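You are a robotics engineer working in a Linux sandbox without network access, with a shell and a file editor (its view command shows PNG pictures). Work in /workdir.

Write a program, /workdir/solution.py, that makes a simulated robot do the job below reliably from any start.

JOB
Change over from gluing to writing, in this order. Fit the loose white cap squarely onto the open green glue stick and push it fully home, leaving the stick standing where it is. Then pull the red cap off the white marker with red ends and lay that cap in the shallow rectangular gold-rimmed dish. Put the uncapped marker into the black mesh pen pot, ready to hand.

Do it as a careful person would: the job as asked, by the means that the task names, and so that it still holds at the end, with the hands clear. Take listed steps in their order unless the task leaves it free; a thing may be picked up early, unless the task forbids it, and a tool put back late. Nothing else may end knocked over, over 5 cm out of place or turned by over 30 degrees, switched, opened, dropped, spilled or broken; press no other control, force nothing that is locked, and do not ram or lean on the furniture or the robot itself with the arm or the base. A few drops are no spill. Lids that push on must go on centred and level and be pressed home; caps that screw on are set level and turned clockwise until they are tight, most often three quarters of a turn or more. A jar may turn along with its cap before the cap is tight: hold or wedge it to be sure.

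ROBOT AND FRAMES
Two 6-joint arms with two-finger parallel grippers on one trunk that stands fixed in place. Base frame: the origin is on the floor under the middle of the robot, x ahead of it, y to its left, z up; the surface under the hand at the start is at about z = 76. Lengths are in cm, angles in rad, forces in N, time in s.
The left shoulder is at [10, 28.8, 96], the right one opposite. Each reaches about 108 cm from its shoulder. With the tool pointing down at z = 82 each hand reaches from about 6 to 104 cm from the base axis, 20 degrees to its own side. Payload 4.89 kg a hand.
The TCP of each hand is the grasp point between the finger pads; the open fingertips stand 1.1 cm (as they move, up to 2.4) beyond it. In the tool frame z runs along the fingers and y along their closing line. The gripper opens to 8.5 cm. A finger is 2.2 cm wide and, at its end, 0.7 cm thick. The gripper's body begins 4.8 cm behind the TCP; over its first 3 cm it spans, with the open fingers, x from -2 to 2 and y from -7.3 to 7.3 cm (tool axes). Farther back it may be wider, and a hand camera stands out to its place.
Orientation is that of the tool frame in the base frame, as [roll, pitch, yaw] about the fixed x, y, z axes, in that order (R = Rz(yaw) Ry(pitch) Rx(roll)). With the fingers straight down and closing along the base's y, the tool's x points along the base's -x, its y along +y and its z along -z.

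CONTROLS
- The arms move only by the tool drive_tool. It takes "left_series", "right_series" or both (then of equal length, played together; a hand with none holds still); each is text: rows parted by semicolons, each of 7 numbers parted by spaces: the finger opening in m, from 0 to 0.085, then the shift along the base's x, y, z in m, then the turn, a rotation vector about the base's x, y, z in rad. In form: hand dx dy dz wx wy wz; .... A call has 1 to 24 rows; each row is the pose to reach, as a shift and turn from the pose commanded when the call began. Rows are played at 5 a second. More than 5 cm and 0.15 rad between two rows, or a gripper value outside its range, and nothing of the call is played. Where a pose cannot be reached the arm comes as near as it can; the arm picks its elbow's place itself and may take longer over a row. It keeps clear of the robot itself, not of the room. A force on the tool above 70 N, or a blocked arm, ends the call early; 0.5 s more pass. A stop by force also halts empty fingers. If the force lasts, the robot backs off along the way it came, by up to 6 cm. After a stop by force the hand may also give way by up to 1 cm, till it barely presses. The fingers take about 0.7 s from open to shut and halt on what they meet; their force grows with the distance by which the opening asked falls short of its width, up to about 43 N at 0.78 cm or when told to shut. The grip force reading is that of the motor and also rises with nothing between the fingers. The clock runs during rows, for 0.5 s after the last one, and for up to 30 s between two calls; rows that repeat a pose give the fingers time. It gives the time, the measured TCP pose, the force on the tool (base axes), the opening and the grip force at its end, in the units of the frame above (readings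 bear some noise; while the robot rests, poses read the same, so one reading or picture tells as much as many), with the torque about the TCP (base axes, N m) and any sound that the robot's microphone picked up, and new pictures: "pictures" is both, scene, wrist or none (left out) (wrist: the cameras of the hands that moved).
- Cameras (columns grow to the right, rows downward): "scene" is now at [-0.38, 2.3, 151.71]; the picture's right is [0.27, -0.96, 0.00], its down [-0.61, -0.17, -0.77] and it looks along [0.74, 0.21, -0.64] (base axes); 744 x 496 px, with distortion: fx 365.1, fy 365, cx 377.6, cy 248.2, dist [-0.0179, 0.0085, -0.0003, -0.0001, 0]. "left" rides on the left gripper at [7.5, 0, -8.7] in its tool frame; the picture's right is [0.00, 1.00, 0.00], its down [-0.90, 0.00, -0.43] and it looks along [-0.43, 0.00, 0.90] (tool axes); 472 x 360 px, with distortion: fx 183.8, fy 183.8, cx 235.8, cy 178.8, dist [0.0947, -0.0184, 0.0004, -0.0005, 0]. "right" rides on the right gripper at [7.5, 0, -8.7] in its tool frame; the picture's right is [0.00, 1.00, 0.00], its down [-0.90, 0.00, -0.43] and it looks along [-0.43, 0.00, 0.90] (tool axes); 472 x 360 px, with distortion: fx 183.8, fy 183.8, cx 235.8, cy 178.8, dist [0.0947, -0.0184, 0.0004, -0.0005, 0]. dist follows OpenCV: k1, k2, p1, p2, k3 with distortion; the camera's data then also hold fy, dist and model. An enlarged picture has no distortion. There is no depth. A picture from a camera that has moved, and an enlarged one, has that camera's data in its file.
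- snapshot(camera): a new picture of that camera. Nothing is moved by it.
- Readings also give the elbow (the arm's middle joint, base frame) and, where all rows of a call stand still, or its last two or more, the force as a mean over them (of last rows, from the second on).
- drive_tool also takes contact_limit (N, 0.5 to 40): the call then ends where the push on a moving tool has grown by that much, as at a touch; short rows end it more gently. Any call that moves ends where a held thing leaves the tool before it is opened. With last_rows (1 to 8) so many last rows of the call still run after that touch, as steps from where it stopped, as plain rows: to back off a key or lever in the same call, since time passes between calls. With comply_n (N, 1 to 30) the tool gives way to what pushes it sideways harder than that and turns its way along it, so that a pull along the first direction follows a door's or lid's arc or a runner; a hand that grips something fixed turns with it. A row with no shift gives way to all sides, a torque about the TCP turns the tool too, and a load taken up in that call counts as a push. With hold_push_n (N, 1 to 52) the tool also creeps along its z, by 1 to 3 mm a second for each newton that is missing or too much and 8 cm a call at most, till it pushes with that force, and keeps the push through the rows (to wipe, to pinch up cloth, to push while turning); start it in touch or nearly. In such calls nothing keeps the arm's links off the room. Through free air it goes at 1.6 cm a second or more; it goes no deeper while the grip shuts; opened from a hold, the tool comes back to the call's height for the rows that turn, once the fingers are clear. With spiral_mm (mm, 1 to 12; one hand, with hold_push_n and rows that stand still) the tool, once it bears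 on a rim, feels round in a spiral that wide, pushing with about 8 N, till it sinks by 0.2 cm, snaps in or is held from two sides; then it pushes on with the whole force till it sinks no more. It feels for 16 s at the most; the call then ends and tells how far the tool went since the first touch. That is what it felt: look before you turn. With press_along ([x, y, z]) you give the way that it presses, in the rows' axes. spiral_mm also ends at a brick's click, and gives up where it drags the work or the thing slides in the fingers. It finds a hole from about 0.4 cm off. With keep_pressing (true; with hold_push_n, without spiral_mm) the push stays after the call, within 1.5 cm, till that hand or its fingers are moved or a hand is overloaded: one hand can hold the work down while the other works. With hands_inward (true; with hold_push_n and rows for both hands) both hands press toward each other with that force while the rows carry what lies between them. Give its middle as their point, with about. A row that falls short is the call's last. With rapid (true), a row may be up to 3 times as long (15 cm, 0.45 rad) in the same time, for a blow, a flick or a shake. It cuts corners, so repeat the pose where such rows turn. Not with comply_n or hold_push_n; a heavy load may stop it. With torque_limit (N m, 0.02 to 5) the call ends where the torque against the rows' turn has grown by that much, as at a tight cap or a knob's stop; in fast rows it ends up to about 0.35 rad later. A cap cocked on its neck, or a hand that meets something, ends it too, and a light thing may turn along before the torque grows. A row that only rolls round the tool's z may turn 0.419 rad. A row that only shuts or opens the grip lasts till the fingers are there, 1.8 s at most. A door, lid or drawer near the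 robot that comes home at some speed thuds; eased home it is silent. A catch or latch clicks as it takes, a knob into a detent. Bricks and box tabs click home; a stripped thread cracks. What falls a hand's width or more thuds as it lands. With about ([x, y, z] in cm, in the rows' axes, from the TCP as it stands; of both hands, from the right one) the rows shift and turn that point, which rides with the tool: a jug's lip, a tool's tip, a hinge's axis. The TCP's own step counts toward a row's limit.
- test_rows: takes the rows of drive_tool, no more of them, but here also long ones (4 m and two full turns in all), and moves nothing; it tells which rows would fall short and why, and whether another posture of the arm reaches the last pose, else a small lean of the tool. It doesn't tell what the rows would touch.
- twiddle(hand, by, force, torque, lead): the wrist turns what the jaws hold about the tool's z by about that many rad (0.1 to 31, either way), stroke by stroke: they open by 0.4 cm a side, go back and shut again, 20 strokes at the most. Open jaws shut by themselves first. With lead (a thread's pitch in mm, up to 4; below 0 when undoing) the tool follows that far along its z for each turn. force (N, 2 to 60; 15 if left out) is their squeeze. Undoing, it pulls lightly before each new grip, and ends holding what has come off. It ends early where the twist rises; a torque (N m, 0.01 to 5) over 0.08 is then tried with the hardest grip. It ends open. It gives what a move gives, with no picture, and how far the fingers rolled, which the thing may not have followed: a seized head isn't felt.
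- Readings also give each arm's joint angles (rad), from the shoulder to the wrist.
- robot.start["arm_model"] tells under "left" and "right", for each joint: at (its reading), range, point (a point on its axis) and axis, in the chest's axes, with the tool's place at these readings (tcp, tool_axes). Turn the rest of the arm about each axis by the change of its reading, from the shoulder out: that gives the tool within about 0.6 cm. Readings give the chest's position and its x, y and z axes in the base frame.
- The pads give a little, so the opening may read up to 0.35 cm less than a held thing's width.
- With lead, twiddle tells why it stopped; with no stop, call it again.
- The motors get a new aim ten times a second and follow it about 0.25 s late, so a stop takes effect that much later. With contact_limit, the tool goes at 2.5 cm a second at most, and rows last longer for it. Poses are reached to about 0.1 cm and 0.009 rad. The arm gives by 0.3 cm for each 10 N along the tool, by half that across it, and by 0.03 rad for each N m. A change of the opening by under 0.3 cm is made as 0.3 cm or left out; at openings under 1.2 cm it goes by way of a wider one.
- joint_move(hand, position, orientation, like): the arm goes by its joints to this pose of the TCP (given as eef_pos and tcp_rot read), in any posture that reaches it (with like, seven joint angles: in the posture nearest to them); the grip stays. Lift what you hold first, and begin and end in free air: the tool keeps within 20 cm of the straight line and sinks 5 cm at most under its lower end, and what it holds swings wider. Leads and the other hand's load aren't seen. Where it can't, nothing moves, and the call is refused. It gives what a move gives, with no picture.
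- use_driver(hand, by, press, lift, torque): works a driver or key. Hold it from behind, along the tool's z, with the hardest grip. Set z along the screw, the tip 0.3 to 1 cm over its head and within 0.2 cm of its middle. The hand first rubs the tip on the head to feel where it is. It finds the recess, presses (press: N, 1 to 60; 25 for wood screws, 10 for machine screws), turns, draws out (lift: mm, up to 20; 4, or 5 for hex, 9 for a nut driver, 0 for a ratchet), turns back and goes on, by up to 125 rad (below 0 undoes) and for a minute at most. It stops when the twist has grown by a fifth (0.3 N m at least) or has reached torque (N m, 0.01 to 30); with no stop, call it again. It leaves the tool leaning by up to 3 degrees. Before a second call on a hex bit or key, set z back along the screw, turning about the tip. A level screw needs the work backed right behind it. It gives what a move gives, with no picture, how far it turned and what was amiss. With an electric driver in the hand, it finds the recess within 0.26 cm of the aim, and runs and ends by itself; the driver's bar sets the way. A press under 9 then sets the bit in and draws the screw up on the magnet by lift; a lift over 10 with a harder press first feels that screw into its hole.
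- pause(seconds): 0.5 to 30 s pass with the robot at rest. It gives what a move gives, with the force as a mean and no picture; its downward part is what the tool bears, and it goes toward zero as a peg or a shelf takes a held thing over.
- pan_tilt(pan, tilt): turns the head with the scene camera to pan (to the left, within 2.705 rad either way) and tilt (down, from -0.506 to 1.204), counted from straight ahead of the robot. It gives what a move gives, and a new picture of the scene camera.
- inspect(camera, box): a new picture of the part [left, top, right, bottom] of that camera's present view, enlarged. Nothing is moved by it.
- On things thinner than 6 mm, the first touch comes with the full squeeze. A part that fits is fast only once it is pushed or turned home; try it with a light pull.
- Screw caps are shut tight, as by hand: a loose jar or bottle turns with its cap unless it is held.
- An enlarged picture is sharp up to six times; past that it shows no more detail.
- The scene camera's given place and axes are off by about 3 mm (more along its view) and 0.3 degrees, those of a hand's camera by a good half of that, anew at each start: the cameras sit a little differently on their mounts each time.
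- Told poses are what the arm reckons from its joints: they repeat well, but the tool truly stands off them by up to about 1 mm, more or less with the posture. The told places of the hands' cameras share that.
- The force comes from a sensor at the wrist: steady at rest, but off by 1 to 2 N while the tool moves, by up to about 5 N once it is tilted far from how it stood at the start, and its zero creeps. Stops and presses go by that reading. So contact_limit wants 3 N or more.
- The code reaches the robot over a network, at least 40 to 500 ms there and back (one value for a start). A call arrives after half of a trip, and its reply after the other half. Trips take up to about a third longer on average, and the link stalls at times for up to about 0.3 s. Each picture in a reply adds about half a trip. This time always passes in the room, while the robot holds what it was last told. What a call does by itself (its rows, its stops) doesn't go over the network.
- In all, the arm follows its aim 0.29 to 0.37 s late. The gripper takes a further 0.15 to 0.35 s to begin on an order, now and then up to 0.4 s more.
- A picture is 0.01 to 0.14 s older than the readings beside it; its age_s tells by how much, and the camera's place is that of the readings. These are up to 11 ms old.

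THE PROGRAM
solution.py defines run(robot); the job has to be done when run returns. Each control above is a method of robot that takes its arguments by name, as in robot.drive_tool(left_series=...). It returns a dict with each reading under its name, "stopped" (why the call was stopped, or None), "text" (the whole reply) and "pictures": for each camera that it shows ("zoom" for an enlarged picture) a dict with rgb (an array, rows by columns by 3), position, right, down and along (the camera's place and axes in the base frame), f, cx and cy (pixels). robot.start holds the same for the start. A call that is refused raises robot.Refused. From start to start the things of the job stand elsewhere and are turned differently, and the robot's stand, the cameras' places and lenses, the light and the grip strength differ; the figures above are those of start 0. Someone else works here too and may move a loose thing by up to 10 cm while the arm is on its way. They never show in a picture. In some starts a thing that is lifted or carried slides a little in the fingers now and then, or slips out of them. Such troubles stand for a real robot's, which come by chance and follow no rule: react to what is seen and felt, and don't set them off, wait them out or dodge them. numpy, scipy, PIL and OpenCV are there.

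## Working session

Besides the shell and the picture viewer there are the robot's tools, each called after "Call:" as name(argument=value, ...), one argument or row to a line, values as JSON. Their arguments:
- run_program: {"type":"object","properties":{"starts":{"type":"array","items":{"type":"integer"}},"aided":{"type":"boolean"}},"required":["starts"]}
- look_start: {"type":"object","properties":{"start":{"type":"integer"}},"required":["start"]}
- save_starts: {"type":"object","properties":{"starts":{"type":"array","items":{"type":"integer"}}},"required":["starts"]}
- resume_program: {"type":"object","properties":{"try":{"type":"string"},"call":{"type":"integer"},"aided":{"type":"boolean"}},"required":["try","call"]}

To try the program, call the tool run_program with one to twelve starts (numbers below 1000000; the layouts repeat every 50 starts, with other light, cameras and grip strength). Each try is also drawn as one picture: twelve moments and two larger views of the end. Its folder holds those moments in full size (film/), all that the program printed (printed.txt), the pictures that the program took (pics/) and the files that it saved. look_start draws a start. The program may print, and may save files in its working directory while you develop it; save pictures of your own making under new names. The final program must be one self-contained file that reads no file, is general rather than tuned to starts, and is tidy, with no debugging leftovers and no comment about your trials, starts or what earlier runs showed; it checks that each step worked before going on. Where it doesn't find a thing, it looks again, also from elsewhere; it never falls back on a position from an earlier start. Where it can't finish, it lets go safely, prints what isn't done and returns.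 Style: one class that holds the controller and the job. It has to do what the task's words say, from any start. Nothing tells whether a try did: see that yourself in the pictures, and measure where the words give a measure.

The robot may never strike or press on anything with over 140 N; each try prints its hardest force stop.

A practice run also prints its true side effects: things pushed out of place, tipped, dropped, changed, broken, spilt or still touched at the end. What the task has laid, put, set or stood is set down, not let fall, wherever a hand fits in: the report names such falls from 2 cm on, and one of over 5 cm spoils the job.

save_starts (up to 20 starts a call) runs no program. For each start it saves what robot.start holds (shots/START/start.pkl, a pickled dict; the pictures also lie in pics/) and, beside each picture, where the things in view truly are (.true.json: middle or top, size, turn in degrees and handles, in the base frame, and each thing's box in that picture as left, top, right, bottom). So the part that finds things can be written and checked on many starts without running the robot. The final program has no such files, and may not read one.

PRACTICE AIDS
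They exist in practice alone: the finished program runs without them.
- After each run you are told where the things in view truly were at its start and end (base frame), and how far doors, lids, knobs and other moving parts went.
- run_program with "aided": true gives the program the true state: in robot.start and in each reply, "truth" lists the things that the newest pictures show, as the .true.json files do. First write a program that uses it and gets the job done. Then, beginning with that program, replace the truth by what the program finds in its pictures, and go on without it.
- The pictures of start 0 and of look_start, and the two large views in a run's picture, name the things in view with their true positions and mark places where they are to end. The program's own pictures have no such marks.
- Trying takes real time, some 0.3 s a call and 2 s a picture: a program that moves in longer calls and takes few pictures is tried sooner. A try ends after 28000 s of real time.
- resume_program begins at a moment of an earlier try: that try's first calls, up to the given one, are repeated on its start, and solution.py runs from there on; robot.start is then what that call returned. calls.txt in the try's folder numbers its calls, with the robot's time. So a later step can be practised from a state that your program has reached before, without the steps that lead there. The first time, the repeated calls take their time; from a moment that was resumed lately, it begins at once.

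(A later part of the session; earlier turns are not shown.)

```bash
cd /workdir && cat src/c_vision.py
```

```text
    # ---- seeing ----

    @staticmethod
    def tones(picture):
        """Red over green, blue over green and brightness of each pixel, as logarithms."""
        logs = np.log(cv2.GaussianBlur(picture["rgb"].astype(np.float32), (0, 0), 0.7) + 4)
        return np.dstack([logs[..., 0] - logs[..., 1], logs[..., 2] - logs[..., 1], logs.mean(axis=2)])

    @staticmethod
    def pixels(image, places):
        """An image's values at these places; zero outside of it."""
        return cv2.remap(image, np.float32(places)[:, None], None, cv2.INTER_LINEAR)[:, 0]

    def balance(self, picture):
        """The tones that grey has in this camera, judged by the table's wood: the commonest bright tint on it."""
        spots = np.array([[x, y, TABLE] for x in range(46, 90, 2) for y in range(-60, 70, 2)])
        samples = self.pixels(self.tones(picture), project(picture, spots))
        bright = samples[:, 2] > np.percentile(samples[:, 2], 90) - 0.7
        samples = samples[bright & (np.hypot(*(samples[:, :2] - WOOD).T) < 0.55)]
        alike = np.linalg.norm(samples[:, None, :2] - samples[:, :2], axis=2) < 0.05
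        return np.median(samples[alike[alike.sum(axis=1).argmax()]], axis=0) - [*WOOD, 0]

    def classify(self, camera, picture):
        """Add to a picture its tones and how well each pixel matches each colour, from -1 to 1."""
        tones = self.tones(picture) - self.grey[camera].astype(np.float32)
        red, blue, light = np.moveaxis(tones, 2, 0)
        wood = np.hypot(red - WOOD[0], blue - WOOD[1]) < 0.07
        if wood.mean() > 0.15:
            light = light - np.percentile(light[wood], 60)
        tint = np.hypot(red, blue)
        scores = {"red": (red - 1.5 * np.abs(blue) - 0.3) / 0.15,
                  "teal": np.minimum(-red - 0.03 - np.maximum(blue + 0.12, 0) * 0.7, 0.12 - blue) / 0.08,
                  "pale": np.minimum((0.165 - np.hypot(red - 0.015, blue + 0.025)) / 0.04, (light + 1.1) / 0.15),
                  "grey": np.minimum((0.22 - tint) / 0.08, (light + 1.3) / 0.2),
                  "dark": np.minimum((-0.2 - light) / 0.12, (0.4 - tint) / 0.08)}
        return dict(picture, tones=tones, colours={name: np.clip(score, -1, 1) for name, score in scores.items()})

    @staticmethod
    def carried(picture, pose):
        """A camera's data, with its place and axes carried along by a pose."""
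        axes = {axis: pose[1] @ picture[axis] for axis in CAMERA_AXES}
        return dict(picture, position=pose[0] + pose[1] @ picture["position"], **axes)

    def look(self, camera, points=None):
        """A classified picture of all that a camera sees, or an enlarged one of these points."""
        if points is None:
            picture = self.call("snapshot", camera=camera)["pictures"][camera]
        else:
            view = self.head if camera == "scene" else self.carried(self.mounts[camera], self.pose(camera))
            size = np.array(view["rgb"].shape[1::-1])
            pixels = project(view, points)
            half = size / 2 * np.clip(np.max((np.ptp(pixels, axis=0) + 24) / size), 1 / 6, 0.8)
            middle = np.clip((pixels.min(axis=0) + pixels.max(axis=0)) / 2, half, size - half)
            box = [int(edge) for edge in (*(middle - half), *(middle + half))]
            picture = self.call("inspect", camera=camera, box=box)["pictures"]["zoom"]
        if camera in HANDS:
            picture = dict(picture, position=picture["position"] + self.pose(camera)[1] @ self.mount_error[camera])
        return self.classify(camera, picture)

    def calibrate(self, hand, picture):
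        """How far a hand's camera sits off its told place, in the tool's frame, judged by the open fingers."""
        picture, pose = self.classify(hand, picture), self.pose(hand)
        for blur in (0.14, 0.05):
            score = self.edge_scorer(pad_edges(), pose, picture, blur)
            pose = self.climb(score, pose, (X, Y, Z), (), 0.0, blur, 0.004)
        return (self.pose(hand)[0] - pose[0]) @ pose[1]

    @staticmethod
    def outline(name, pose):
        return np.vstack([part.outline for part in KINDS[name].parts]) @ pose[1].T + pose[0]

    @staticmethod
    def paint(image, pixels, value):
        cv2.fillConvexPoly(image, cv2.convexHull(np.round(16 * pixels).astype(np.int32)), value, cv2.LINE_8, 4)

    def match(self, name, pose, picture, hidden=()):
        """How well a thing's colours at a pose explain a picture: the score and the most that it could be."""
        p, R = pose
        eye = (picture["position"] - p) @ R
        parts = sorted(KINDS[name].parts, key=lambda part: -np.linalg.norm(part.outline.mean(axis=0) - eye))
        margins = [project(picture, part.margin @ R.T + p) for part in parts]
        outlines = [project(picture, part.outline @ R.T + p) for part in parts]
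        low = np.maximum(np.vstack(margins).min(axis=0).astype(int), 0)
        high = np.minimum(np.vstack(margins).max(axis=0).astype(int) + 2, picture["rgb"].shape[1::-1])
        if np.any(high <= low):
            return 0.0, 1.0
        labels = np.zeros((high - low)[::-1], np.uint8)
        for label, pixels in enumerate(margins + outlines + [project(picture, points) for points in hidden], 1):
            self.paint(labels, pixels - low, label)
        score, most = 0.0, 1 + 0.15 * cv2.contourArea(cv2.convexHull(np.float32(np.vstack(outlines))))
        for label, part in enumerate(parts, 1):
            colour = picture["colours"][part.colour][low[1]:high[1], low[0]:high[0]]
            inside = colour[labels == label + len(parts)]
            score += inside.sum() - 1.5 * np.maximum(colour[labels == label], 0).sum()
            most += np.abs(inside).sum()
        return 1.15 * score, most

    def edges(self, name, pose, picture, hidden):
        """Points on those edges of a thing that show, and the edges' directions, in its own frame."""
        if name == "dish":
            return strokes(list(zip(dish_rim(), np.roll(dish_rim(), -1, axis=0))))
        p, R = pose
        eye, parts, ring = (picture["position"] - p) @ R, KINDS[name].parts, circle(48)
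        points, tangents = strokes([
            np.outer(part.radii, heading(azimuth(eye) + side)) + np.outer(part.heights, Z) for part in parts
            for side in np.array([1, -1]) * np.arccos(min(1.0, part.radii[0] / np.hypot(*eye[:2])))])
        rims = [radius * ring + height * Z for part in parts for height, radius in zip(part.heights, part.radii)]
        points, tangents = np.vstack([points] + rims), np.vstack([tangents] + [np.cross(Z, ring)] * len(rims))
        rays = (eye - points) / np.linalg.norm(eye - points, axis=1, keepdims=True)
        x, y, z = np.moveaxis(points[:, None] + np.geomspace(0.05, 14, 40)[:, None] * rays[:, None], 2, 0)
        covered = sum(np.hypot(x, y) < np.interp(z, part.heights, part.radii, 0, 0) - 0.01 for part in parts)
        free = np.ones(picture["rgb"].shape[:2], np.float32)
        for other in hidden:
            self.paint(free, project(picture, other), 0)
        free = self.pixels(cv2.erode(free, np.ones((7, 7))), project(picture, points @ R.T + p))
        shown = ~covered.any(axis=1) & (free > 0.5)
        return points[shown], tangents[shown]

    def edge_scorer(self, edges, pose, picture, blur):
        """A function that tells how much evidence a picture gives for these edges at a pose near this one."""
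        points, tangents = edges
        if len(points) < 10:
            return lambda _: 0.0
        before, after = (project(picture, (points + reach * tangents) @ pose[1].T + pose[0]) for reach in (0, 0.05))
        normals = (after - before)[:, ::-1] * [1, -1] / (np.linalg.norm(after - before, axis=1, keepdims=True) + 1e-9)
        sigma = max(0.7, blur * picture["f"] / np.linalg.norm(pose[0] - picture["position"]))
        smooth = cv2.GaussianBlur(picture["tones"] * np.float32([1, 1, 0.3]), (0, 0), sigma)
        slopes = [2.5 * sigma * slope for slope in np.gradient(smooth, axis=(1, 0))]

        def score(trial):
            pixels = project(picture, points @ trial[1].T + trial[0])
            rightward, downward = (self.pixels(slope, pixels) for slope in slopes)
            across = np.linalg.norm(rightward * normals[:, :1] + downward * normals[:, 1:], axis=1)
            along = np.linalg.norm(rightward * normals[:, 1:] - downward * normals[:, :1], axis=1)
            step = np.maximum(across - along, 0)
            return np.sum(step / (step + 0.07) - 0.2)
        return score

    @staticmethod
    def climb(score, pose, shifts, turns, half, step, finest):
        """Shift a thing along the given axes, and turn it about the point half along its z, to its best score."""
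        moves = np.array([[*v, 0, 0, 0] for v in shifts] + [[0, 0, 0, *v / (half or 6.0)] for v in turns])

        def moved(amounts):
            move = amounts @ moves
            R = turn(move[3:]) @ pose[1]
            return pose[0] + move[:3] + half * (pose[1] - R)[:, 2], R

        axes = np.eye(len(moves))
        single = [sign * axis for axis in axes for sign in (1, -1)]
        double = [a * s + b * t for a, b in itertools.combinations(axes, 2) for s in (0.7, -0.7) for t in (0.7, -0.7)]
        best, value = np.zeros(len(moves)), score(pose)
        for _ in range(120):
            for ways in (single, double):
                trials = [(score(moved(best + step * way)), best + step * way) for way in ways]
                result, amounts = max(trials, key=lambda trial: trial[0], default=(value, best))
                if result > value:
                    best, value = amounts, result
                    break
            else:
                step /= 2
                if step < finest:
                    break
        return moved(best)

    def fit(self, name, pose, pictures, shifts=(X, Y), turns=(), hidden=(), guesses=()):
        """Fit a thing to pictures by its colours and its edges; gives its pose and the two scores."""
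        def colours(trial):
            return np.sum([self.match(name, trial, picture, hidden) for picture in pictures], axis=0)

        def climb(score, start, step, finest):
            return self.climb(score, start, shifts, turns, KINDS[name].length / 2, step, finest)

        def evidence(near, blur):
            scorers = [self.edge_scorer(self.edges(name, near, picture, hidden), near, picture, blur)
                       for picture in pictures]
            return lambda trial: sum(scorer(trial) for scorer in scorers)

        if guesses:
            pose = max(guesses, key=evidence(pose, 0.05))
        else:
            pose = climb(lambda trial: colours(trial)[0], pose, 0.5, 0.03)
        for blur in KINDS[name].blurs:
            score = evidence(pose, blur)
            pose = climb(score, pose, blur, blur / 10)
        return pose, np.divide(*colours(pose)), score(pose)

    def finger_outlines(self, hand):
        """Corners of the finger pads, with the rim of shade that they throw on what they hold, and of their links."""
        p, R = self.pose(hand)
        half = self.last[hand + "_width"] / 2
        pad = list(itertools.product((-1.1, 1.1), (0.85 * half, half + 0.8), (-4.0, FINGERTIP)))
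        link = [(x, y, z) for x in (-1.5, 1.5) for y, z in ((half + 0.3, -1), (half + 2.6, -1.5), (7, -7), (0.6, -6))]
        return [(np.array(corners) * [1, side, 1]) @ R.T + p for corners in (pad, link) for side in (1, -1)]

    def note_hold(self, hand, name, pose):
        """Note how a thing at this pose lies between the fingers, which centre it."""
        foot, axes = compose(inverse(self.pose(hand)), pose)
        self.held[hand] = name, (foot * [1, 0, 1], frame(axes[:, 2] * [1, 0, 1], axes[:, 0]))

    def check_marker(self, hand, slack=0.33):
        """Follow a slide of a marker or pencil in the fingers by the borders of its red; gives how far these moved."""
        (p, R), name, (foot, axes) = self.pose(hand), self.held[hand][0], self.in_hand(hand)
        y, way, offsets = R[:, 1], axes[:, 2], steps(0.05, 70)
        up, pivot = np.cross(y, way), foot + (p + 1.8 * R[:, 2] - foot) @ way * way
        picture = self.look(hand, np.vstack([self.outline(name, (foot + side * up, axes)) for side in (-2, 2)]))
        effects, slides, likely = [np.zeros(3)], [0.0], np.array([0.4, 0.6, 0.15])
        radius = min(KINDS[name].radius, MARKER_R)
        for height, reddening in KINDS[name].borders:
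            border = foot + height * way + radius * frame(way, picture["position"] - foot)[:, 0]
            across = frame(border - picture["position"], reddening * way)[:, 0]
            lines = [project(picture, border + side * y + np.outer(offsets, across)) for side in steps(radius / 4.7, 2)]
            red = np.mean([self.pixels(picture["colours"]["red"], line) > 0 for line in lines], axis=0)
            rise = np.correlate(np.pad(np.minimum(2 * red, 1), 8, "edge"), np.sign(steps(1, 8)) / 8, "valid")
            best = np.argmax(rise * (1 - 0.1 * np.abs(offsets)))
            self.dev_seen(offsets[best], rise[best])
            if rise[best] > 0.2:
                effects.append(likely * ([up, way, np.cross(y, border - pivot)] @ across))
                slides.append(offsets[best])
        if np.abs(slides).max() <= slack:
            return 0.0
        raised, drawn, angle = likely * np.linalg.lstsq(effects, slides, rcond=0.05)[0]
        self.note_hold(hand, name, compose((pivot + raised * up + drawn * way, turn(angle * y)), (foot - pivot, axes)))
        return np.abs(slides).max()

    def check_lid(self, hand, picture):
        """Measure how the lid lies between the fingers."""
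        foot, axes = self.in_hand(hand)
        x, _, z = self.pose(hand)[1].T
        hidden = [self.outline("stick", self.things["stick"]), *self.finger_outlines(hand)]
        guesses = [(foot + a * x + b * z, axes) for a, b in itertools.product(steps(0.05, 14), steps(0.1, 12))]
        pose, quality, evidence = self.fit("lid", (foot, axes), [picture], (x, z), (), hidden, guesses)
        if (quality < KINDS["lid"].least_match and evidence < 6) or np.linalg.norm(pose[0] - foot) > 0.55:
            raise Trouble("the lid has slid in the fingers")
        self.note_hold(hand, "lid", pose)

    def candidates(self, name, picture, zone, hidden, count):
        """A thing's likeliest poses in a zone (x from, x to, y from, y to)."""
        part = KINDS[name].parts[0]
        key, pitch = part.outline.mean(axis=0), max(min(0.8, 1.15 * KINDS[name].radius), np.ptp(part.outline[:, 0]) / 6)
        colour = picture["colours"][part.colour]
        grid = np.array(list(itertools.product(np.arange(*zone[:2], pitch), np.arange(*zone[2:], pitch), [0])))
        found = []
        for height, R in KINDS[name].postures:
            for spots in np.array_split(grid + (height + (R @ key)[2]) * Z, 4):
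                for spot in spots[self.pixels(colour, project(picture, spots)) > 0]:
                    quality = np.divide(*self.match(name, (spot - R @ key, R), picture, hidden))
                    found.append((quality, len(found), spot, R))
        kept = []
        for _, _, spot, R in sorted(found, reverse=True):
            if len(kept) < count and all(np.linalg.norm(spot - other) > 4 * pitch for other, _ in kept):
                kept.append((spot, R))
        return [(spot - R @ key, R) for spot, R in kept]

    def others(self, name, camera):
        """Outlines of the other solid things in a camera's view, whose pixels say nothing about this one."""
        known = {**self.things, **{self.held[hand][0]: self.in_hand(hand) for hand in self.held}}
        solid = [self.outline(other, pose) for other, pose in known.items() if other not in (name, "pot", "dish")]
        return solid + (self.finger_outlines(camera) if camera in HANDS else [])

    def measure(self, name, camera, pose):
        """Fit a resting thing near this pose to an enlarged picture, and note it if it matches."""
        picture, starts = self.look(camera, self.outline(name, pose)), [pose]
        if name == "lid":
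            starts = [(at_height(pose[0] + LID_H / 2 * (pose[1] - R)[:, 2], height), R) for height, R in LID_POSTURES]
        elif name == "cap" and abs(unit(picture["position"] - pose[0]) @ pose[1][:, 2]) > 0.75:
            starts.append(compose(pose, (CAP_L * Z, frame(-Z, X))))
        elif name in ("bare marker", "pencil"):
            shaft = max((part.heights for part in KINDS[name].parts), key=np.ptp)
            starts = [compose(pose, ((slide + end) * Z, axes)) for slide in steps(2.3, name == "pencil")
                      for end, axes in ((0, np.eye(3)), (sum(shaft), frame(-Z, X)))]
        fits = []
        for p, R in starts:
            shifts, turns = ((X, Y), [Z] * (name == "dish")) if abs(R[2, 2]) > 0.5 else (R.T[1:], [Z])
            fits.append(self.fit(name, (p, R), [picture], shifts, turns, self.others(name, camera)))
        # A lid or cap counts as showing its mouth only where the bore's edge is plain to see.
        doubt = {"lid": 22, "cap": 33}.get(name)
        merits = [evidence - doubt * ((picture["position"] - p) @ R[:, 2] < 0) if doubt else evidence + 150 * quality
                  for (p, R), quality, evidence in fits]
        pose, quality, evidence = fits[np.argmax(merits)]
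        self.dev_fitted(pose, quality, evidence)
        if quality < KINDS[name].least_match or evidence < KINDS[name].least_evidence:
            return False
        self.things[name] = pose
        return True

    def find(self, name, camera, zone):
        """Search a zone in a camera's view; the thin pencil shows only where that is enlarged."""
        corners = np.array(list(itertools.product(zone[:2], zone[2:], [TABLE]))) if name == "pencil" else None
        count = 10 if name in ("pot", "dish") else 4
        poses = self.candidates(name, self.look(camera, corners), zone, self.others(name, camera), count)
        return any(self.measure(name, camera, pose) for pose in poses)

    def look_from_above(self, hand, point):
        """Bring an empty hand's camera over a point, or as near to it as the arm reaches."""
        self.park(OTHER[hand])
        bearing = self.outward(hand, point)
        for pitch, back in zip(np.radians([90, 75, 60, 45, 45]), (0, 10, 19, 27, 34)):
            R = frame(heading(bearing, pitch), -heading(bearing) if pitch > 1.4 else Z)
            p = at_height(point, 96) - back * heading(bearing)
            if self.solve(hand, p, R, 0.25) is not None:
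                self.opening[hand] = 8.5
                return self.travel(hand, p, R)
        raise Trouble("the %s hand cannot look at that place" % hand)

    def locate(self, name):
        """Search for a thing with the head's camera, then with those of the empty hands; tells whether it was seen."""
        zone = (100, 142, -25, 25) if name == "dish" else (34, 116, -66, 66)
        pieces = [(x, x + 42, y, y + 44) for x in (76, 34) for y in (-22, -66, 22)] if name == "pencil" else [zone]
        before = self.things.pop(name, None)
        if (before and self.measure(name, "scene", before)) or any(self.find(name, "scene", each) for each in pieces):
            return True
        for x, y in [(112, 0)] if name == "dish" else [(58, 28), (84, 20), (84, -20), (58, -28), (56, 0)]:
            hand = "left" if y > 0 else "right"
            if not self.held:
                self.look_from_above(hand, np.array([x, y, TABLE]))
                if self.find(name, hand, zone):
                    self.park(hand)
                    return True
        return False

    def survey(self, *names):
        for hand in HANDS:
            self.park(hand)
        self.head = self.call("pan_tilt", pan=0.0, tilt=0.75)["pictures"]["scene"]
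        self.things = {name: pose for name, pose in self.things.items() if name in names}
        for name in names:
            if not self.locate(name):
                raise Trouble("the %s is not to be seen" % name)

    def spot(self, name, hand):
        """Measure a thing anew with a hand's camera, where it was or near there; tells whether it was seen."""
        zone = np.add.outer(self.things[name][0][:2], np.array([-1, 1]) * (14 + KINDS[name].length)).ravel()
        return self.measure(name, hand, self.things[name]) or self.find(name, hand, zone)

    def confirm(self, name, hand):
        """Make sure of a thing's place; gives how far it is from where it was taken to be."""
        before = self.outline(name, self.things[name])
        if not self.spot(name, hand):
            raise Trouble("the %s is no longer where it was" % name)
        return np.linalg.norm(self.outline(name, self.things[name]) - before, axis=1).max()

    def look_closely(self, name):
        hand = "left" if self.things[name][0][1] > -8 else "right"
        self.look_from_above(hand, self.things[name][0])
        self.confirm(name, hand)
        return hand
```

```bash
cd /workdir && cat src/d_grip.py src/e_glue.py src/g_run.py
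```

```text
    # ---- picking up and setting down ----

    def room_for(self, hand, pose, opening, skip=()):
        """The arm's clearance on the way down to a pose; None where it does not reach."""
        angles = [self.solve(hand, pose[0] + rise * Z, pose[1], 0.25) for rise in (0, 4, HOVER)]
        if any(q is None for q in angles):
            return None
        spheres = np.vstack([self.arm_spheres(hand, q, opening) for q in angles])
        return min(self.clearance(spheres, skip), self.clearance(spheres[spheres[:, 3] > 1.5], skip, TABLE + 0.7))

    def best_pose(self, offers, opening, skip=()):
        """Of (hand, pose, cost) offers, the hand and the pose with room enough and the least cost."""
        best = None
        for hand, pose, cost in sorted(offers, key=lambda offer: offer[2]):
            if best is not None and 2.0 - cost <= best[0]:
                break
            room = self.room_for(hand, pose, opening, skip)
            if room is not None and room > 0.1:
                merit = min(room, 2.0) - cost - 0.1 * abs(self.solve(hand, *pose)[5] - self.joints(hand)[5])
                if best is None or merit > best[0]:
                    best = merit, hand, pose
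        if best is None:
            raise Trouble("there is no room for a hand")
        return best[1:]

    @staticmethod
    def rod_grip(rod, spot, lean, side, tip_below):
        """Grip from above on a level rod, spot cm from its tail, the fingers leaning along it."""
        up, _, way = rod[1].T
        z = np.sin(lean) * way - np.cos(lean) * up
        past = (tip_below - 1.1 * abs(np.sin(lean))) / np.cos(lean)
        return rod[0] + spot * way + (past - FINGERTIP) * z, frame(z, side * way)

    def take(self, hand, name, pose):
        """Shut the fingers on a thing at this pose and note how it then lies between them."""
        if not -0.7 < self.fingers(hand, 0) - 2 * KINDS[name].radius < 0.45:
            raise Trouble("the fingers did not get the %s" % name)
        self.things.pop(name, None)
        self.note_hold(hand, name, pose)

    def release(self, hand, opening):
        self.held.pop(hand, None)
        self.fingers(hand, opening)

    def in_hand(self, hand):
        """Pose of what a hand holds."""
        return compose(self.pose(hand), self.held[hand][1])

    def tool_for(self, hand, pose):
        """Tool pose that brings what a hand holds to this pose."""
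        return compose(pose, inverse(self.held[hand][1]))

    def pick(self, name, offers, opening):
        """Pick a thing up by the best of the grips that offers() gives for where it lies; gives the hand."""
        hand, (p, R) = self.best_pose(offers(), opening, [name])
        for _ in range(4):
            self.park(OTHER[hand])
            self.opening[hand] = opening
            self.travel(hand, p + HOVER * Z, R)
            for other in list(self.things):
                if other != name and self.clearance(beads(p, p, 8, 1), set(self.things) - {other}) < 0:
                    self.spot(other, hand)
            moved, looked = self.confirm(name, hand), hand
            hand, (p, R) = self.best_pose(offers(), opening, [name])
            if moved < 2.5 and hand == looked:
                break
        else:
            raise Trouble("the %s does not stay in one place" % name)
        self.travel(hand, p + HOVER * Z, R)
        if self.move(hand, p, R, step=1.0, contact_limit=6, may_stop=True)["stopped"]:
            if self.pose(hand)[0][2] > p[2] + 0.9:
                raise Trouble("the fingers met something on the way to the %s" % name)
            self.shift(hand, 0.35 * Z)
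        self.take(hand, name, self.things[name])
        self.shift(hand, HOVER * Z, step=2.0)
        return hand

    def feel_down(self, hand, p, R, above, below):
        """Go straight down toward a pose, slowly near it, until something is felt; gives how far above it."""
        reply = self.move(hand, p + above * Z, R, step=1.0, contact_limit=5, may_stop=True)
        if not reply["stopped"]:
            reply = self.move(hand, p - below * Z, R, step=0.2, contact_limit=4, may_stop=True)
        return self.pose(hand)[0][2] - p[2] if reply["stopped"] else -np.inf

    def bare_spots(self):
        """Places that both arms reach where the head's camera saw nothing but the table's wood."""
        tones = self.classify("scene", self.head)["tones"]
        for x, y in itertools.product(range(50, 76, 4), range(-24, 40, 6)):
            around = self.pixels(tones, project(self.head, [x, y, TABLE] + np.vstack([3 * RING, 6 * RING])))
            if np.mean((np.hypot(*(around[:, :2] - WOOD).T) < 0.12) & (np.abs(around[:, 2]) < 0.35)) > 0.9:
                yield np.array([x, y, TABLE])

    def set_down(self, hand, *postures):
        """Put what a hand holds on a free spot, with the first of these axes that has room, turned as suits."""
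        name, here = self.held[hand][0], self.in_hand(hand)[0]
        kind, offers = KINDS[name], []
        for (rank, axes), spot, way in itertools.product(enumerate(postures), self.bare_spots(), RING[::2]):
            R = turn(azimuth(way) * Z) @ axes
            height = TABLE - self.outline(name, (np.zeros(3), R))[:, 2].min()
            pose = at_height(spot - kind.length / 2 * R[:, 2], height), R
            crowding = max(0, 6 + kind.length / 2 - self.clearance(beads(spot, spot, 0, 1)))
            cost = 3 * rank + 0.2 * crowding + 0.02 * np.linalg.norm(spot - here) + 0.02 * abs(spot[1])
            if name != "cap" or self.can_scoop(pose):
                offers.append((hand, self.tool_for(hand, pose), cost))
        self.place(hand, *self.best_pose(offers, 2 * kind.radius + 1.6)[1])

    def place(self, hand, p, R):
        """Lower what a hand holds to the table, which it meets at this pose of the tool, and let go."""
        name, hold = self.held[hand]
        self.travel(hand, p + 7 * Z, R)
        self.feel_down(hand, p, R, 1.2, 0.8)
        foot, axes = compose((p, R), hold)
        if name != "lid":
            foot, axes = at_height(foot, KINDS[name].postures[0][0]), frame(heading(azimuth(axes[:, 2])), Z)
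        self.things[name] = foot, axes
        self.release(hand, 2 * KINDS[name].radius + 1.6)
        self.shift(hand, HOVER * Z, step=2.0)

    def put_back(self, hand):
        """Set down what a hand holds in the posture that has the fingers steepest; a marker's tail stays raised."""
        name, (_, axes) = self.held[hand]
        way = axes[:, 2]
        down = max([np.cross(way, Y), np.cross(Y, way)] + [way, -way] * (name == "lid"), key=lambda v: v[2])
        slopes = (0.0, 0.2) if down[2] > 0.6 else (0.2, 0.35, 0.6)
        self.set_down(hand, *[frame(-down - slope * way, Y).T @ axes for slope in slopes])

    def free_hands(self, keep=()):
        """Take the hands away from whatever they are at, and set down what they hold but for the things to keep."""
        holders = list(self.held)[:1]
        for hand in HANDS:
            if hand not in holders:
                self.release(hand, min(8.5, self.last[hand + "_width"] + 2))
                self.withdraw(hand)
        for hand in holders:
            self.rise(hand)
            if self.held[hand][0] not in keep:
                self.put_back(hand)
                self.park(hand)

    # ---- the glue stick ----

    def lid_grips(self):
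        """Grips from above on a lid with its mouth down; else leaning ones, to give it a quarter turn."""
        foot, axes = self.things["lid"]
        for hand in HANDS:
            cost = 0.01 * np.linalg.norm(foot - self.shoulder(hand))
            if axes[2, 2] > 0.5:
                over_stick = self.solve(hand, self.things["stick"][0] + 18 * Z, frame(-Z, -X), 0.25)
                for way in RING:
                    yield hand, (foot + (LID_H + 0.2) * Z, frame(-Z, way)), cost + 5 * (over_stick is None)
                continue
            for back in RING if axes[2, 2] < -0.5 else [axes[:, 2]]:
                for lean, side, extra in ((0.93, Z, 0.0), (0.64, -Z, 0.8)):
                    z = -np.sin(lean) * back - np.cos(lean) * Z
                    yield hand, (foot + LID_H / 2 * axes[:, 2] + (0.5 - FINGERTIP) * z, frame(z, side)), cost + extra

    def pick_lid(self):
        """Pick the lid up with its mouth down, righting it first if need be; gives the hand."""
        for _ in range(6):
            hand = self.pick("lid", self.lid_grips, 5.0)
            axes, z = self.in_hand(hand)[1], self.pose(hand)[1][:, 2]
            if axes[2, 2] < 0.5:
                self.set_down(hand, turn(np.pi / 2 * unit(np.cross(Z, z))) @ axes)
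            elif self.solve(hand, self.things["stick"][0] + 18 * Z, frame(-Z, -X), 0.25) is None:
                self.set_down(hand, axes)
            else:
                return hand
        raise Trouble("the lid cannot be stood on its mouth")

    def aim_lid(self, hand):
        """Hold the lid over the glue, in line with the stick; gives the tool's pose with the lid on its seat."""
        for _ in range(6):
            seat = self.things["stick"][0] + SEAT * Z
            p, R = self.tool_for(hand, (seat, self.in_hand(hand)[1]))
            if np.linalg.norm(p + 6 * Z - self.pose(hand)[0]) > 3:
                offers = [(hand, self.tool_for(hand, (seat, frame(Z, way))), 0.0) for way in RING]
                _, (p, R) = self.best_pose(offers, 4.0, ["stick"])
                self.travel(hand, p + 6 * Z, R)
            else:
                self.move(hand, p + 6 * Z, R, step=1.0)
            lid, stick = self.outline("lid", self.in_hand(hand)), self.things["stick"]
            picture = self.look(hand, np.vstack([lid, self.outline("stick", stick)]))
            stick, quality, _ = self.fit("stick", stick, [picture], hidden=[lid])
            if quality < KINDS["stick"].least_match:
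                self.confirm("stick", hand)
                continue
            self.things["stick"] = stick
            self.check_lid(hand, picture)
            self.dev_aim(hand, self.in_hand(hand), stick, quality, 0)
            if np.hypot(*(stick[0] - self.in_hand(hand)[0])[:2]) < 0.2:
                return self.tool_for(hand, (stick[0] + SEAT * Z, self.in_hand(hand)[1]))
        raise Trouble("the lid does not come in line with the stick")

    def press(self, hand, force):
        self.play({hand: [self.pose(hand)] * 8}, hold_push_n=force, may_stop=True)

    def seat_lid(self, hand):
        for aside in (0 * Y, Y, -Y, X, -X):
            p, R = self.aim_lid(hand)
            height = self.feel_down(hand, p + 0.15 * R @ aside, R, 2.2, 0.6)
            self.log('touch %.2f' % height, self.last[hand + '_wrist_force'])
            if -0.6 < height < 0.6:
                break
            self.shift(hand, 4 * Z, step=1.0)
        else:
            raise Trouble("the lid does not go onto the stick")
        self.things["capped stick"] = self.things.pop("stick")
        self.heard = ""
        self.press(hand, 24)
        self.log('pushed %.2f' % (self.pose(hand)[0][2] - p[2]), self.last[hand + '_wrist_force'], self.T.get('glue stick cap', {}).get('centre'), self.T.get('glue stick', {}).get('centre'))
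        self.release(hand, 4.0)
        self.shift(hand, 6 * Z, step=1.5)
        self.confirm("capped stick", hand)

    def press_lid(self):
        """Push the lid home from above with shut fingers, and check that its top is as low as it should be."""
        hand = self.look_closely("capped stick")
        top = self.things["capped stick"][0] + (CAPPED_H + FINGERTIP) * Z
        _, (p, R) = self.best_pose([(hand, (top, frame(-Z, way)), 0.0) for way in RING], 0.0, ["capped stick"])
        self.opening[hand] = 0.0
        self.travel(hand, p + 4 * Z, R)
        height = self.feel_down(hand, p, R, 1.2, 0.5)
        if not np.isfinite(height):
            del self.things["capped stick"]
            raise Trouble("the lid is not on the stick")
        if height < 1.0:
            self.press(hand, 28)
            self.shift(hand, 1.5 * Z, step=0.5)
            height = self.feel_down(hand, p, R, 1.0, 0.5)
        self.log('top %.2f' % height)
        self.shift(hand, 5 * Z, step=1.5)
        if abs(height) > 0.2:
            raise Trouble("the lid is not home")

    def cap_glue(self):
        if "capped stick" not in self.things:
            self.survey("stick", "marker", "pot", "lid")
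            self.seat_lid(self.pick_lid())
        if "snap" not in self.heard:
            self.press_lid()

    # ---- the job ----

    def persist(self, step, keep=()):
        """Try a step until it works, clearing up after each trouble; tells whether it did."""
        for attempt in range(ATTEMPTS):
            try:
                if attempt:
                    self.free_hands(keep)
                step()
                return True
            except (Trouble, self.robot.Refused) as trouble:
                print("Trouble:", trouble)
                self.log('TROUBLE', trouble)
        return False

    def run(self):
        todo = [(self.cap_glue, "push the white cap home on the glue stick"),
                (self.uncap_marker, "lay the marker's red cap in the dish"),
                (self.stow_marker, "put the uncapped marker into the pen pot")]
        while todo and self.persist(todo[0][0], keep=("bare marker", "pencil")):
            todo.pop(0)
        if self.pencil_place and not self.persist(self.return_pencil):
            todo.append((None, "put the pencil back"))
        if not self.persist(self.free_hands):
            todo.append((None, "clear the hands"))
        print("Not done: " + "; ".join(words for _, words in todo) if todo else "Done.")
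```

```bash
cd /workdir && sed -n 1,250p src/f_marker.py
```

```text
    # ---- the marker, from hand to hand ----

    def clash(self, one, two):
        """Whether two hands with these poses would be in each other's way."""
        hands = [self.hand_spheres(None, *pose, 3.4) for pose in (one, two)]
        return self.apart(*(spheres[spheres[:, 3] > 1.5] for spheres in hands)) < 1.1

    def rod_grips(self, name, rod):
        """Grips from above on a lying marker or pencil at this pose, and their costs."""
        spots = np.arange(5, 8.6 if name == "bare marker" else 12.1, 0.5)
        for spot, lean, side in itertools.product(spots, (0, -0.35, -0.7, 0.35, 0.5, 0.7), (1, -1)):
            cost = 0.08 * abs(spot - KINDS[name].length / 2) + max(-lean, 4 * lean) + 0.5 * (side < 0)
            yield self.rod_grip(rod, spot, lean, side, min(KINDS[name].radius, 0.6)), cost

    def giving_grips(self, name, taker, grip):
        """Offers to pick up a rod, best those that leave this grip free for the taker."""
        for pose, cost in self.rod_grips(name, self.things[name]):
            yield OTHER[taker], pose, cost + 6 * self.clash(pose, compose(self.things[name], grip))
            yield taker, pose, cost + 6

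    def meeting(self, tail_hand, visits):
        """A level pose for the marker in free air, where each hand reaches these poses in the marker's frame."""
        for z, x, y, angle in itertools.product((93, 99, 105), (56, 62, 50), (-6, 0, -12), (0.8, 1.1, 0.5)):
            marker = np.array([x, y * INWARD[tail_hand], z]), frame(heading(angle * INWARD[tail_hand]), Z)
            angles = [[self.solve(hand, *compose(marker, visit), 0.3) for visit in visits[hand]] for hand in HANDS]
            if all(q is not None and abs(q[5]) < 2.98 for q in angles[0] + angles[1]):
                arms = [np.vstack([self.arm_spheres(hand, q, 3.4) for q in qs]) for hand, qs in zip(HANDS, angles)]
                if (self.clearance(np.vstack(arms), floor=TABLE + 3) > 3
                        and self.apart(*(arm[arm[:, 3] > 1.5] for arm in arms)) > 0.8):
                    return marker
        raise Trouble("there is no place for the hands to meet")

    def hand_over(self, giver, tail_hand, grip, *later):
        """Pass the marker to the other hand, which takes this grip; the giver is to reach the later ones."""
        taker, name = OTHER[giver], self.held[giver][0]
        away = compose(grip, (-6 * Z, np.eye(3)))
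        self.check_marker(giver)
        marker = self.meeting(tail_hand, {giver: [inverse(self.held[giver][1]), *later], taker: [grip, away]})
        self.log('meeting', marker[0], marker[1][:, 2])
        self.travel(giver, *self.tool_for(giver, marker))
        if self.check_marker(giver) > 0.5:
            self.move(giver, *self.tool_for(giver, marker))
        self.opening[taker] = 3.4
        self.travel(taker, *compose(self.in_hand(giver), away))
        for _ in range(3):
            self.move(taker, *compose(self.in_hand(giver), grip), step=1.5)
            self.take(taker, name, self.in_hand(giver))
            self.check_marker(taker)
            if np.linalg.norm(self.held[taker][1][0] - inverse(grip)[0]) < (0.2 if taker == tail_hand else 0.7):
                break
            self.held[giver] = name, compose(inverse(self.pose(giver)), self.in_hand(taker))
            self.release(taker, 3.4)
        else:
            raise Trouble("the %s hand gets no good hold of the %s" % (taker, name))
        self.release(giver, 3.4)

    @staticmethod
    def tail_grip(bite, dip):
        """Grip on a rod's last bite cm, in its own frame, with the fingers dip steeper than it."""
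        R = turn(-dip * Y)
        return bite * Z - R @ [0.6, 0, FINGERTIP], R

    def take_by_tail(self, name, hand, grip):
        """Bring a lying rod into this hand, by way of the other one; gives that one's grip on a marker's cap."""
        for _ in range(3):
            giver = self.pick(name, lambda: self.giving_grips(name, hand, grip), 3.4)
            rod = self.held[giver][1]
            if giver != hand and not self.clash(inverse(rod), grip):
                cap_grip = self.rod_grip(ORIGIN, 11.5, 0, np.sign(rod[1][0, 2]), CAP_R)
                self.hand_over(giver, hand, grip, cap_grip)
                return cap_grip
            self.set_down(giver, frame(X, Z))
        raise Trouble("the %s cannot be brought into the %s hand" % (name, hand))

    def gap(self, holder):
        """How far the other hand has drawn the cap off the marker in this one."""
        tail, axes = self.in_hand(holder)
        return (self.in_hand(OTHER[holder])[0] - tail) @ axes[:, 2]

    def pull_cap(self, holder, cap_grip):
        """Pull the cap off its seat with the free hand, and leave it hanging on the nose."""
        puller = OTHER[holder]
        self.check_marker(holder)
        marker = self.in_hand(holder)
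        way = marker[1][:, 2]
        self.move(puller, *compose(marker, cap_grip), step=2.0)
        self.take(puller, "marker", marker)
        self.heard = ""
        self.shift(puller, 0.9 * way, step=0.3)
        if "pop" not in self.heard:
            raise Trouble("the cap did not come off")
        self.marker = "bare marker"
        self.held[holder] = self.marker, self.held[holder][1]
        for _ in range(6):
            if abs(GAP - self.gap(holder)) < 0.04:
                break
            self.shift(puller, (GAP - self.gap(holder)) * way)
        self.dev_gap(holder, 'after')
        self.release(puller, 3.6)
        self.withdraw(puller)

    # ---- a cap that lies on the table ----

    def scoop_offers(self, cap, name, hand, grip):
        """Tool poses that have a rod's point inside of a cap that lies so, if that points away from the arm."""
        ahead = cap[1][:, 2]
        if ahead @ heading(self.outward(hand, cap[0])) > 0.93:
            for slope, roll in itertools.product((0.2, 0.28), (0, -0.2, 0.2)):
                way = heading(azimuth(ahead), slope)
                tail = cap[0] + (THREADED[name] - KINDS[name].length) * way + 0.1 * Z
                yield hand, compose((tail, turn(roll * way) @ frame(way, Z)), grip), 5 * slope + abs(roll)

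    def can_scoop(self, cap):
        return any(all((self.room_for(hand, (p - back * cap[1][:, 2], R), 1.4, ["cap"]) or 0) > 1 for back in (0, 9))
                   for hand, (p, R), _ in self.scoop_offers(cap, *self.carrier))

    def scoop_pose(self, hand):
        """The tool's pose with the held rod in the cap, and the cap's direction."""
        cap, (name, hold) = self.things["cap"], self.held[hand]
        _, (p, R) = self.best_pose(self.scoop_offers(cap, name, hand, inverse(hold)), 1.4, ["cap"])
        return p, R, cap[1][:, 2]

    def lifts_cap(self, hand):
        """Raise the held rod, point first, and tell whether the cap comes along."""
        (p, R), way = self.pose(hand), self.in_hand(hand)[1][:, 2]
        self.move(hand, p + 6 * Z, turn(1.5 * np.cross(way, heading(azimuth(way)))) @ R, step=0.8, swivel=0.04)
        return self.carries_cap(hand)

    def unload_cap(self, hand):
        """Rest the cap that hangs on the marker on a free spot, and draw the nose out of it."""
        spots = sorted(self.bare_spots(), key=lambda spot: -spot[0] + 0.3 * np.linalg.norm(spot - self.pose(hand)[0]))
        caps = ((spot + CAP_R * Z, frame(heading(self.outward(hand, spot)), Z)) for spot in spots
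                if self.clearance(beads(spot, spot, 0, 1)) > 7)
        cap = next((cap for cap in caps if self.can_scoop(cap)), None)
        if cap is None:
            raise Trouble("there is no free spot for the red cap")
        self.things["cap"] = cap
        for higher in (0.2, 0.0, 0.45):
            self.check_marker(hand)
            p, R, ahead = self.scoop_pose(hand)
            self.travel(hand, p + 6 * Z, R, step=3.0, swivel=0.1)
            self.move(hand, p + higher * Z, step=0.6)
            self.dev_thread(hand)
            self.shift(hand, -4 * ahead, step=0.4)
            self.dev_thread(hand)
            if not self.lifts_cap(hand):
                self.cap_loose = True
                return
        raise Trouble("the red cap does not come off the nose")

    def scoop_cap(self, hand):
        """Slide the held rod's point into the lying cap and lift that."""
        for higher in (0, -0.25, 0.25):
            for _ in range(3):
                p, R, ahead = self.scoop_pose(hand)
                self.travel(hand, p - 6 * ahead + HOVER * Z, R)
                self.check_marker(hand)
                p, R, ahead = self.scoop_pose(hand)
                self.move(hand, p - 6 * ahead + 1.5 * Z, R, step=1.5)
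                if self.confirm("cap", hand) < 1.5:
                    break
            p, R, ahead = self.scoop_pose(hand)
            self.move(hand, p - 4 * ahead + (higher + 0.5) * Z, R, step=0.7)
            self.dev_thread(hand)
            self.move(hand, p + higher * Z, step=0.4)
            self.dev_thread(hand)
            if self.lifts_cap(hand):
                del self.things["cap"]
                return
        raise Trouble("the red cap does not go onto the point")

    def fetch_cap(self):
        """Take the carrier from the table, and with it the cap if that lies there."""
        name, hand, grip = self.carrier
        self.free_hands()
        cap = self.things.get("cap")
        self.survey("capped stick", "pot", "dish", *sorted({"bare marker", name}))
        if cap:
            self.things["cap"] = cap
        self.cap_loose = self.locate("cap")
        if self.cap_loose and not self.can_scoop(self.things["cap"]):
            self.pick("cap", lambda: [(each, self.rod_grip(self.things["cap"], CAP_L / 2, lean, side, CAP_R - 0.1), abs(lean))
                                      for each in HANDS for lean in (0, -0.5, 0.5) for side in (1, -1)], 3.6)
            self.free_hands()
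        self.take_by_tail(name, hand, grip)
        self.withdraw(OTHER[hand])
        if self.cap_loose:
            self.scoop_cap(hand)
            self.cap_loose = False

    def return_pencil(self):
        def offers():
            for (pose, cost), (home, _) in zip(*(self.rod_grips("pencil", rod) for rod in (self.things["pencil"], self.pencil_place))):
                yield from ((hand, pose, cost) for hand in HANDS if (self.room_for(hand, home, 3.4, ["pencil"]) or 0) > 0.3)

        self.free_hands()
        self.survey("capped stick", "pot", "bare marker", "pencil")
        hand = self.pick("pencil", offers, 3.4)
        self.check_marker(hand)
        self.place(hand, *self.tool_for(hand, self.pencil_place))
        if self.confirm("pencil", hand) > 3:
            raise Trouble("the pencil is not back in its place")
        self.pencil_place = None

    # ---- the dish ----

    @staticmethod
    def nib(name, pose):
        return pose[0] + KINDS[name].length * pose[1][:, 2]

    def reach(self, lane, depth, height, aside=0.0, level=False):
        """Joint angles that bring the nib this far past the dish's rim or as near as may be, and that depth."""
        R = turn(level * lane.slope * np.cross(lane.way, Z)) @ lane.axes
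        start = at_height(lane.entry + aside * INWARD[lane.hand] * np.cross(Z, lane.way), height) - R @ lane.nib
        near, far, trial, found = depth - 25, depth, depth, None
        while far - near > 0.02:
            q = self.solve(lane.hand, start + trial * lane.way, R, 0.06)
            near, far, found = (near, trial, found) if q is None else (trial, far, q)
            trial = (near + far) / 2
        if found is None:
            raise Trouble("the dish is out of reach")
        return found, near

    @staticmethod
    def stripping_height(lane, depth):
        """The nib's height at which the rod clears the dish's rim and the cap does not."""
        return DISH_RIM + lane.radius + 0.18 - depth * np.tan(lane.slope)

    def lane_room(self, lane, angles):
        """The arm's least clearance at these joint angles, not counting the fingertips and the marker."""
        spheres = np.vstack([self.arm_spheres(lane.hand, q, 1.4) for q in angles])
        return self.clearance(spheres[spheres[:, 3] > 1.5], ["dish", "marker"], CLUTTER)

    def lane(self, hand, name, hold):
        """The best clear way into the dish's near corner for a rod held so, and its merit."""
        centre, axes = self.things["dish"]
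        entry = centre + axes[:, :2] @ (np.sign([-axes[0, 0], -INWARD[hand] * axes[1, 1]]) * (DISH_HALF - [0, 2.2]))
        bearing, way, best = self.outward(hand, entry), hold[1][:, 2], (None, -np.inf)
        for slope in np.radians(np.arange(8, 23)):
            z = heading(bearing, slope + np.arcsin(way[0]))
            R = turn(-0.15 * INWARD[hand] * z) @ frame(z, Z)
            lane = Lane(hand, self.nib(name, hold), KINDS[name].radius, entry, heading(bearing), R, slope)
            height = self.stripping_height(lane, 0)
            depth = self.reach(lane, DEEP, height)[1]
            merit = min(depth, DEEP - 0.3) - max(0.26 - slope, 6 * (slope - 0.26))
            if depth > 0.3 and merit > best[1]:
                places = [(depth, self.stripping_height(lane, depth)), (-1, height), *((-1, 83.5, v) for v in VIEWS)]
                if self.lane_room(lane, [self.reach(lane, *place)[0] for place in places]) > 0.6:
                    best = lane, merit
```

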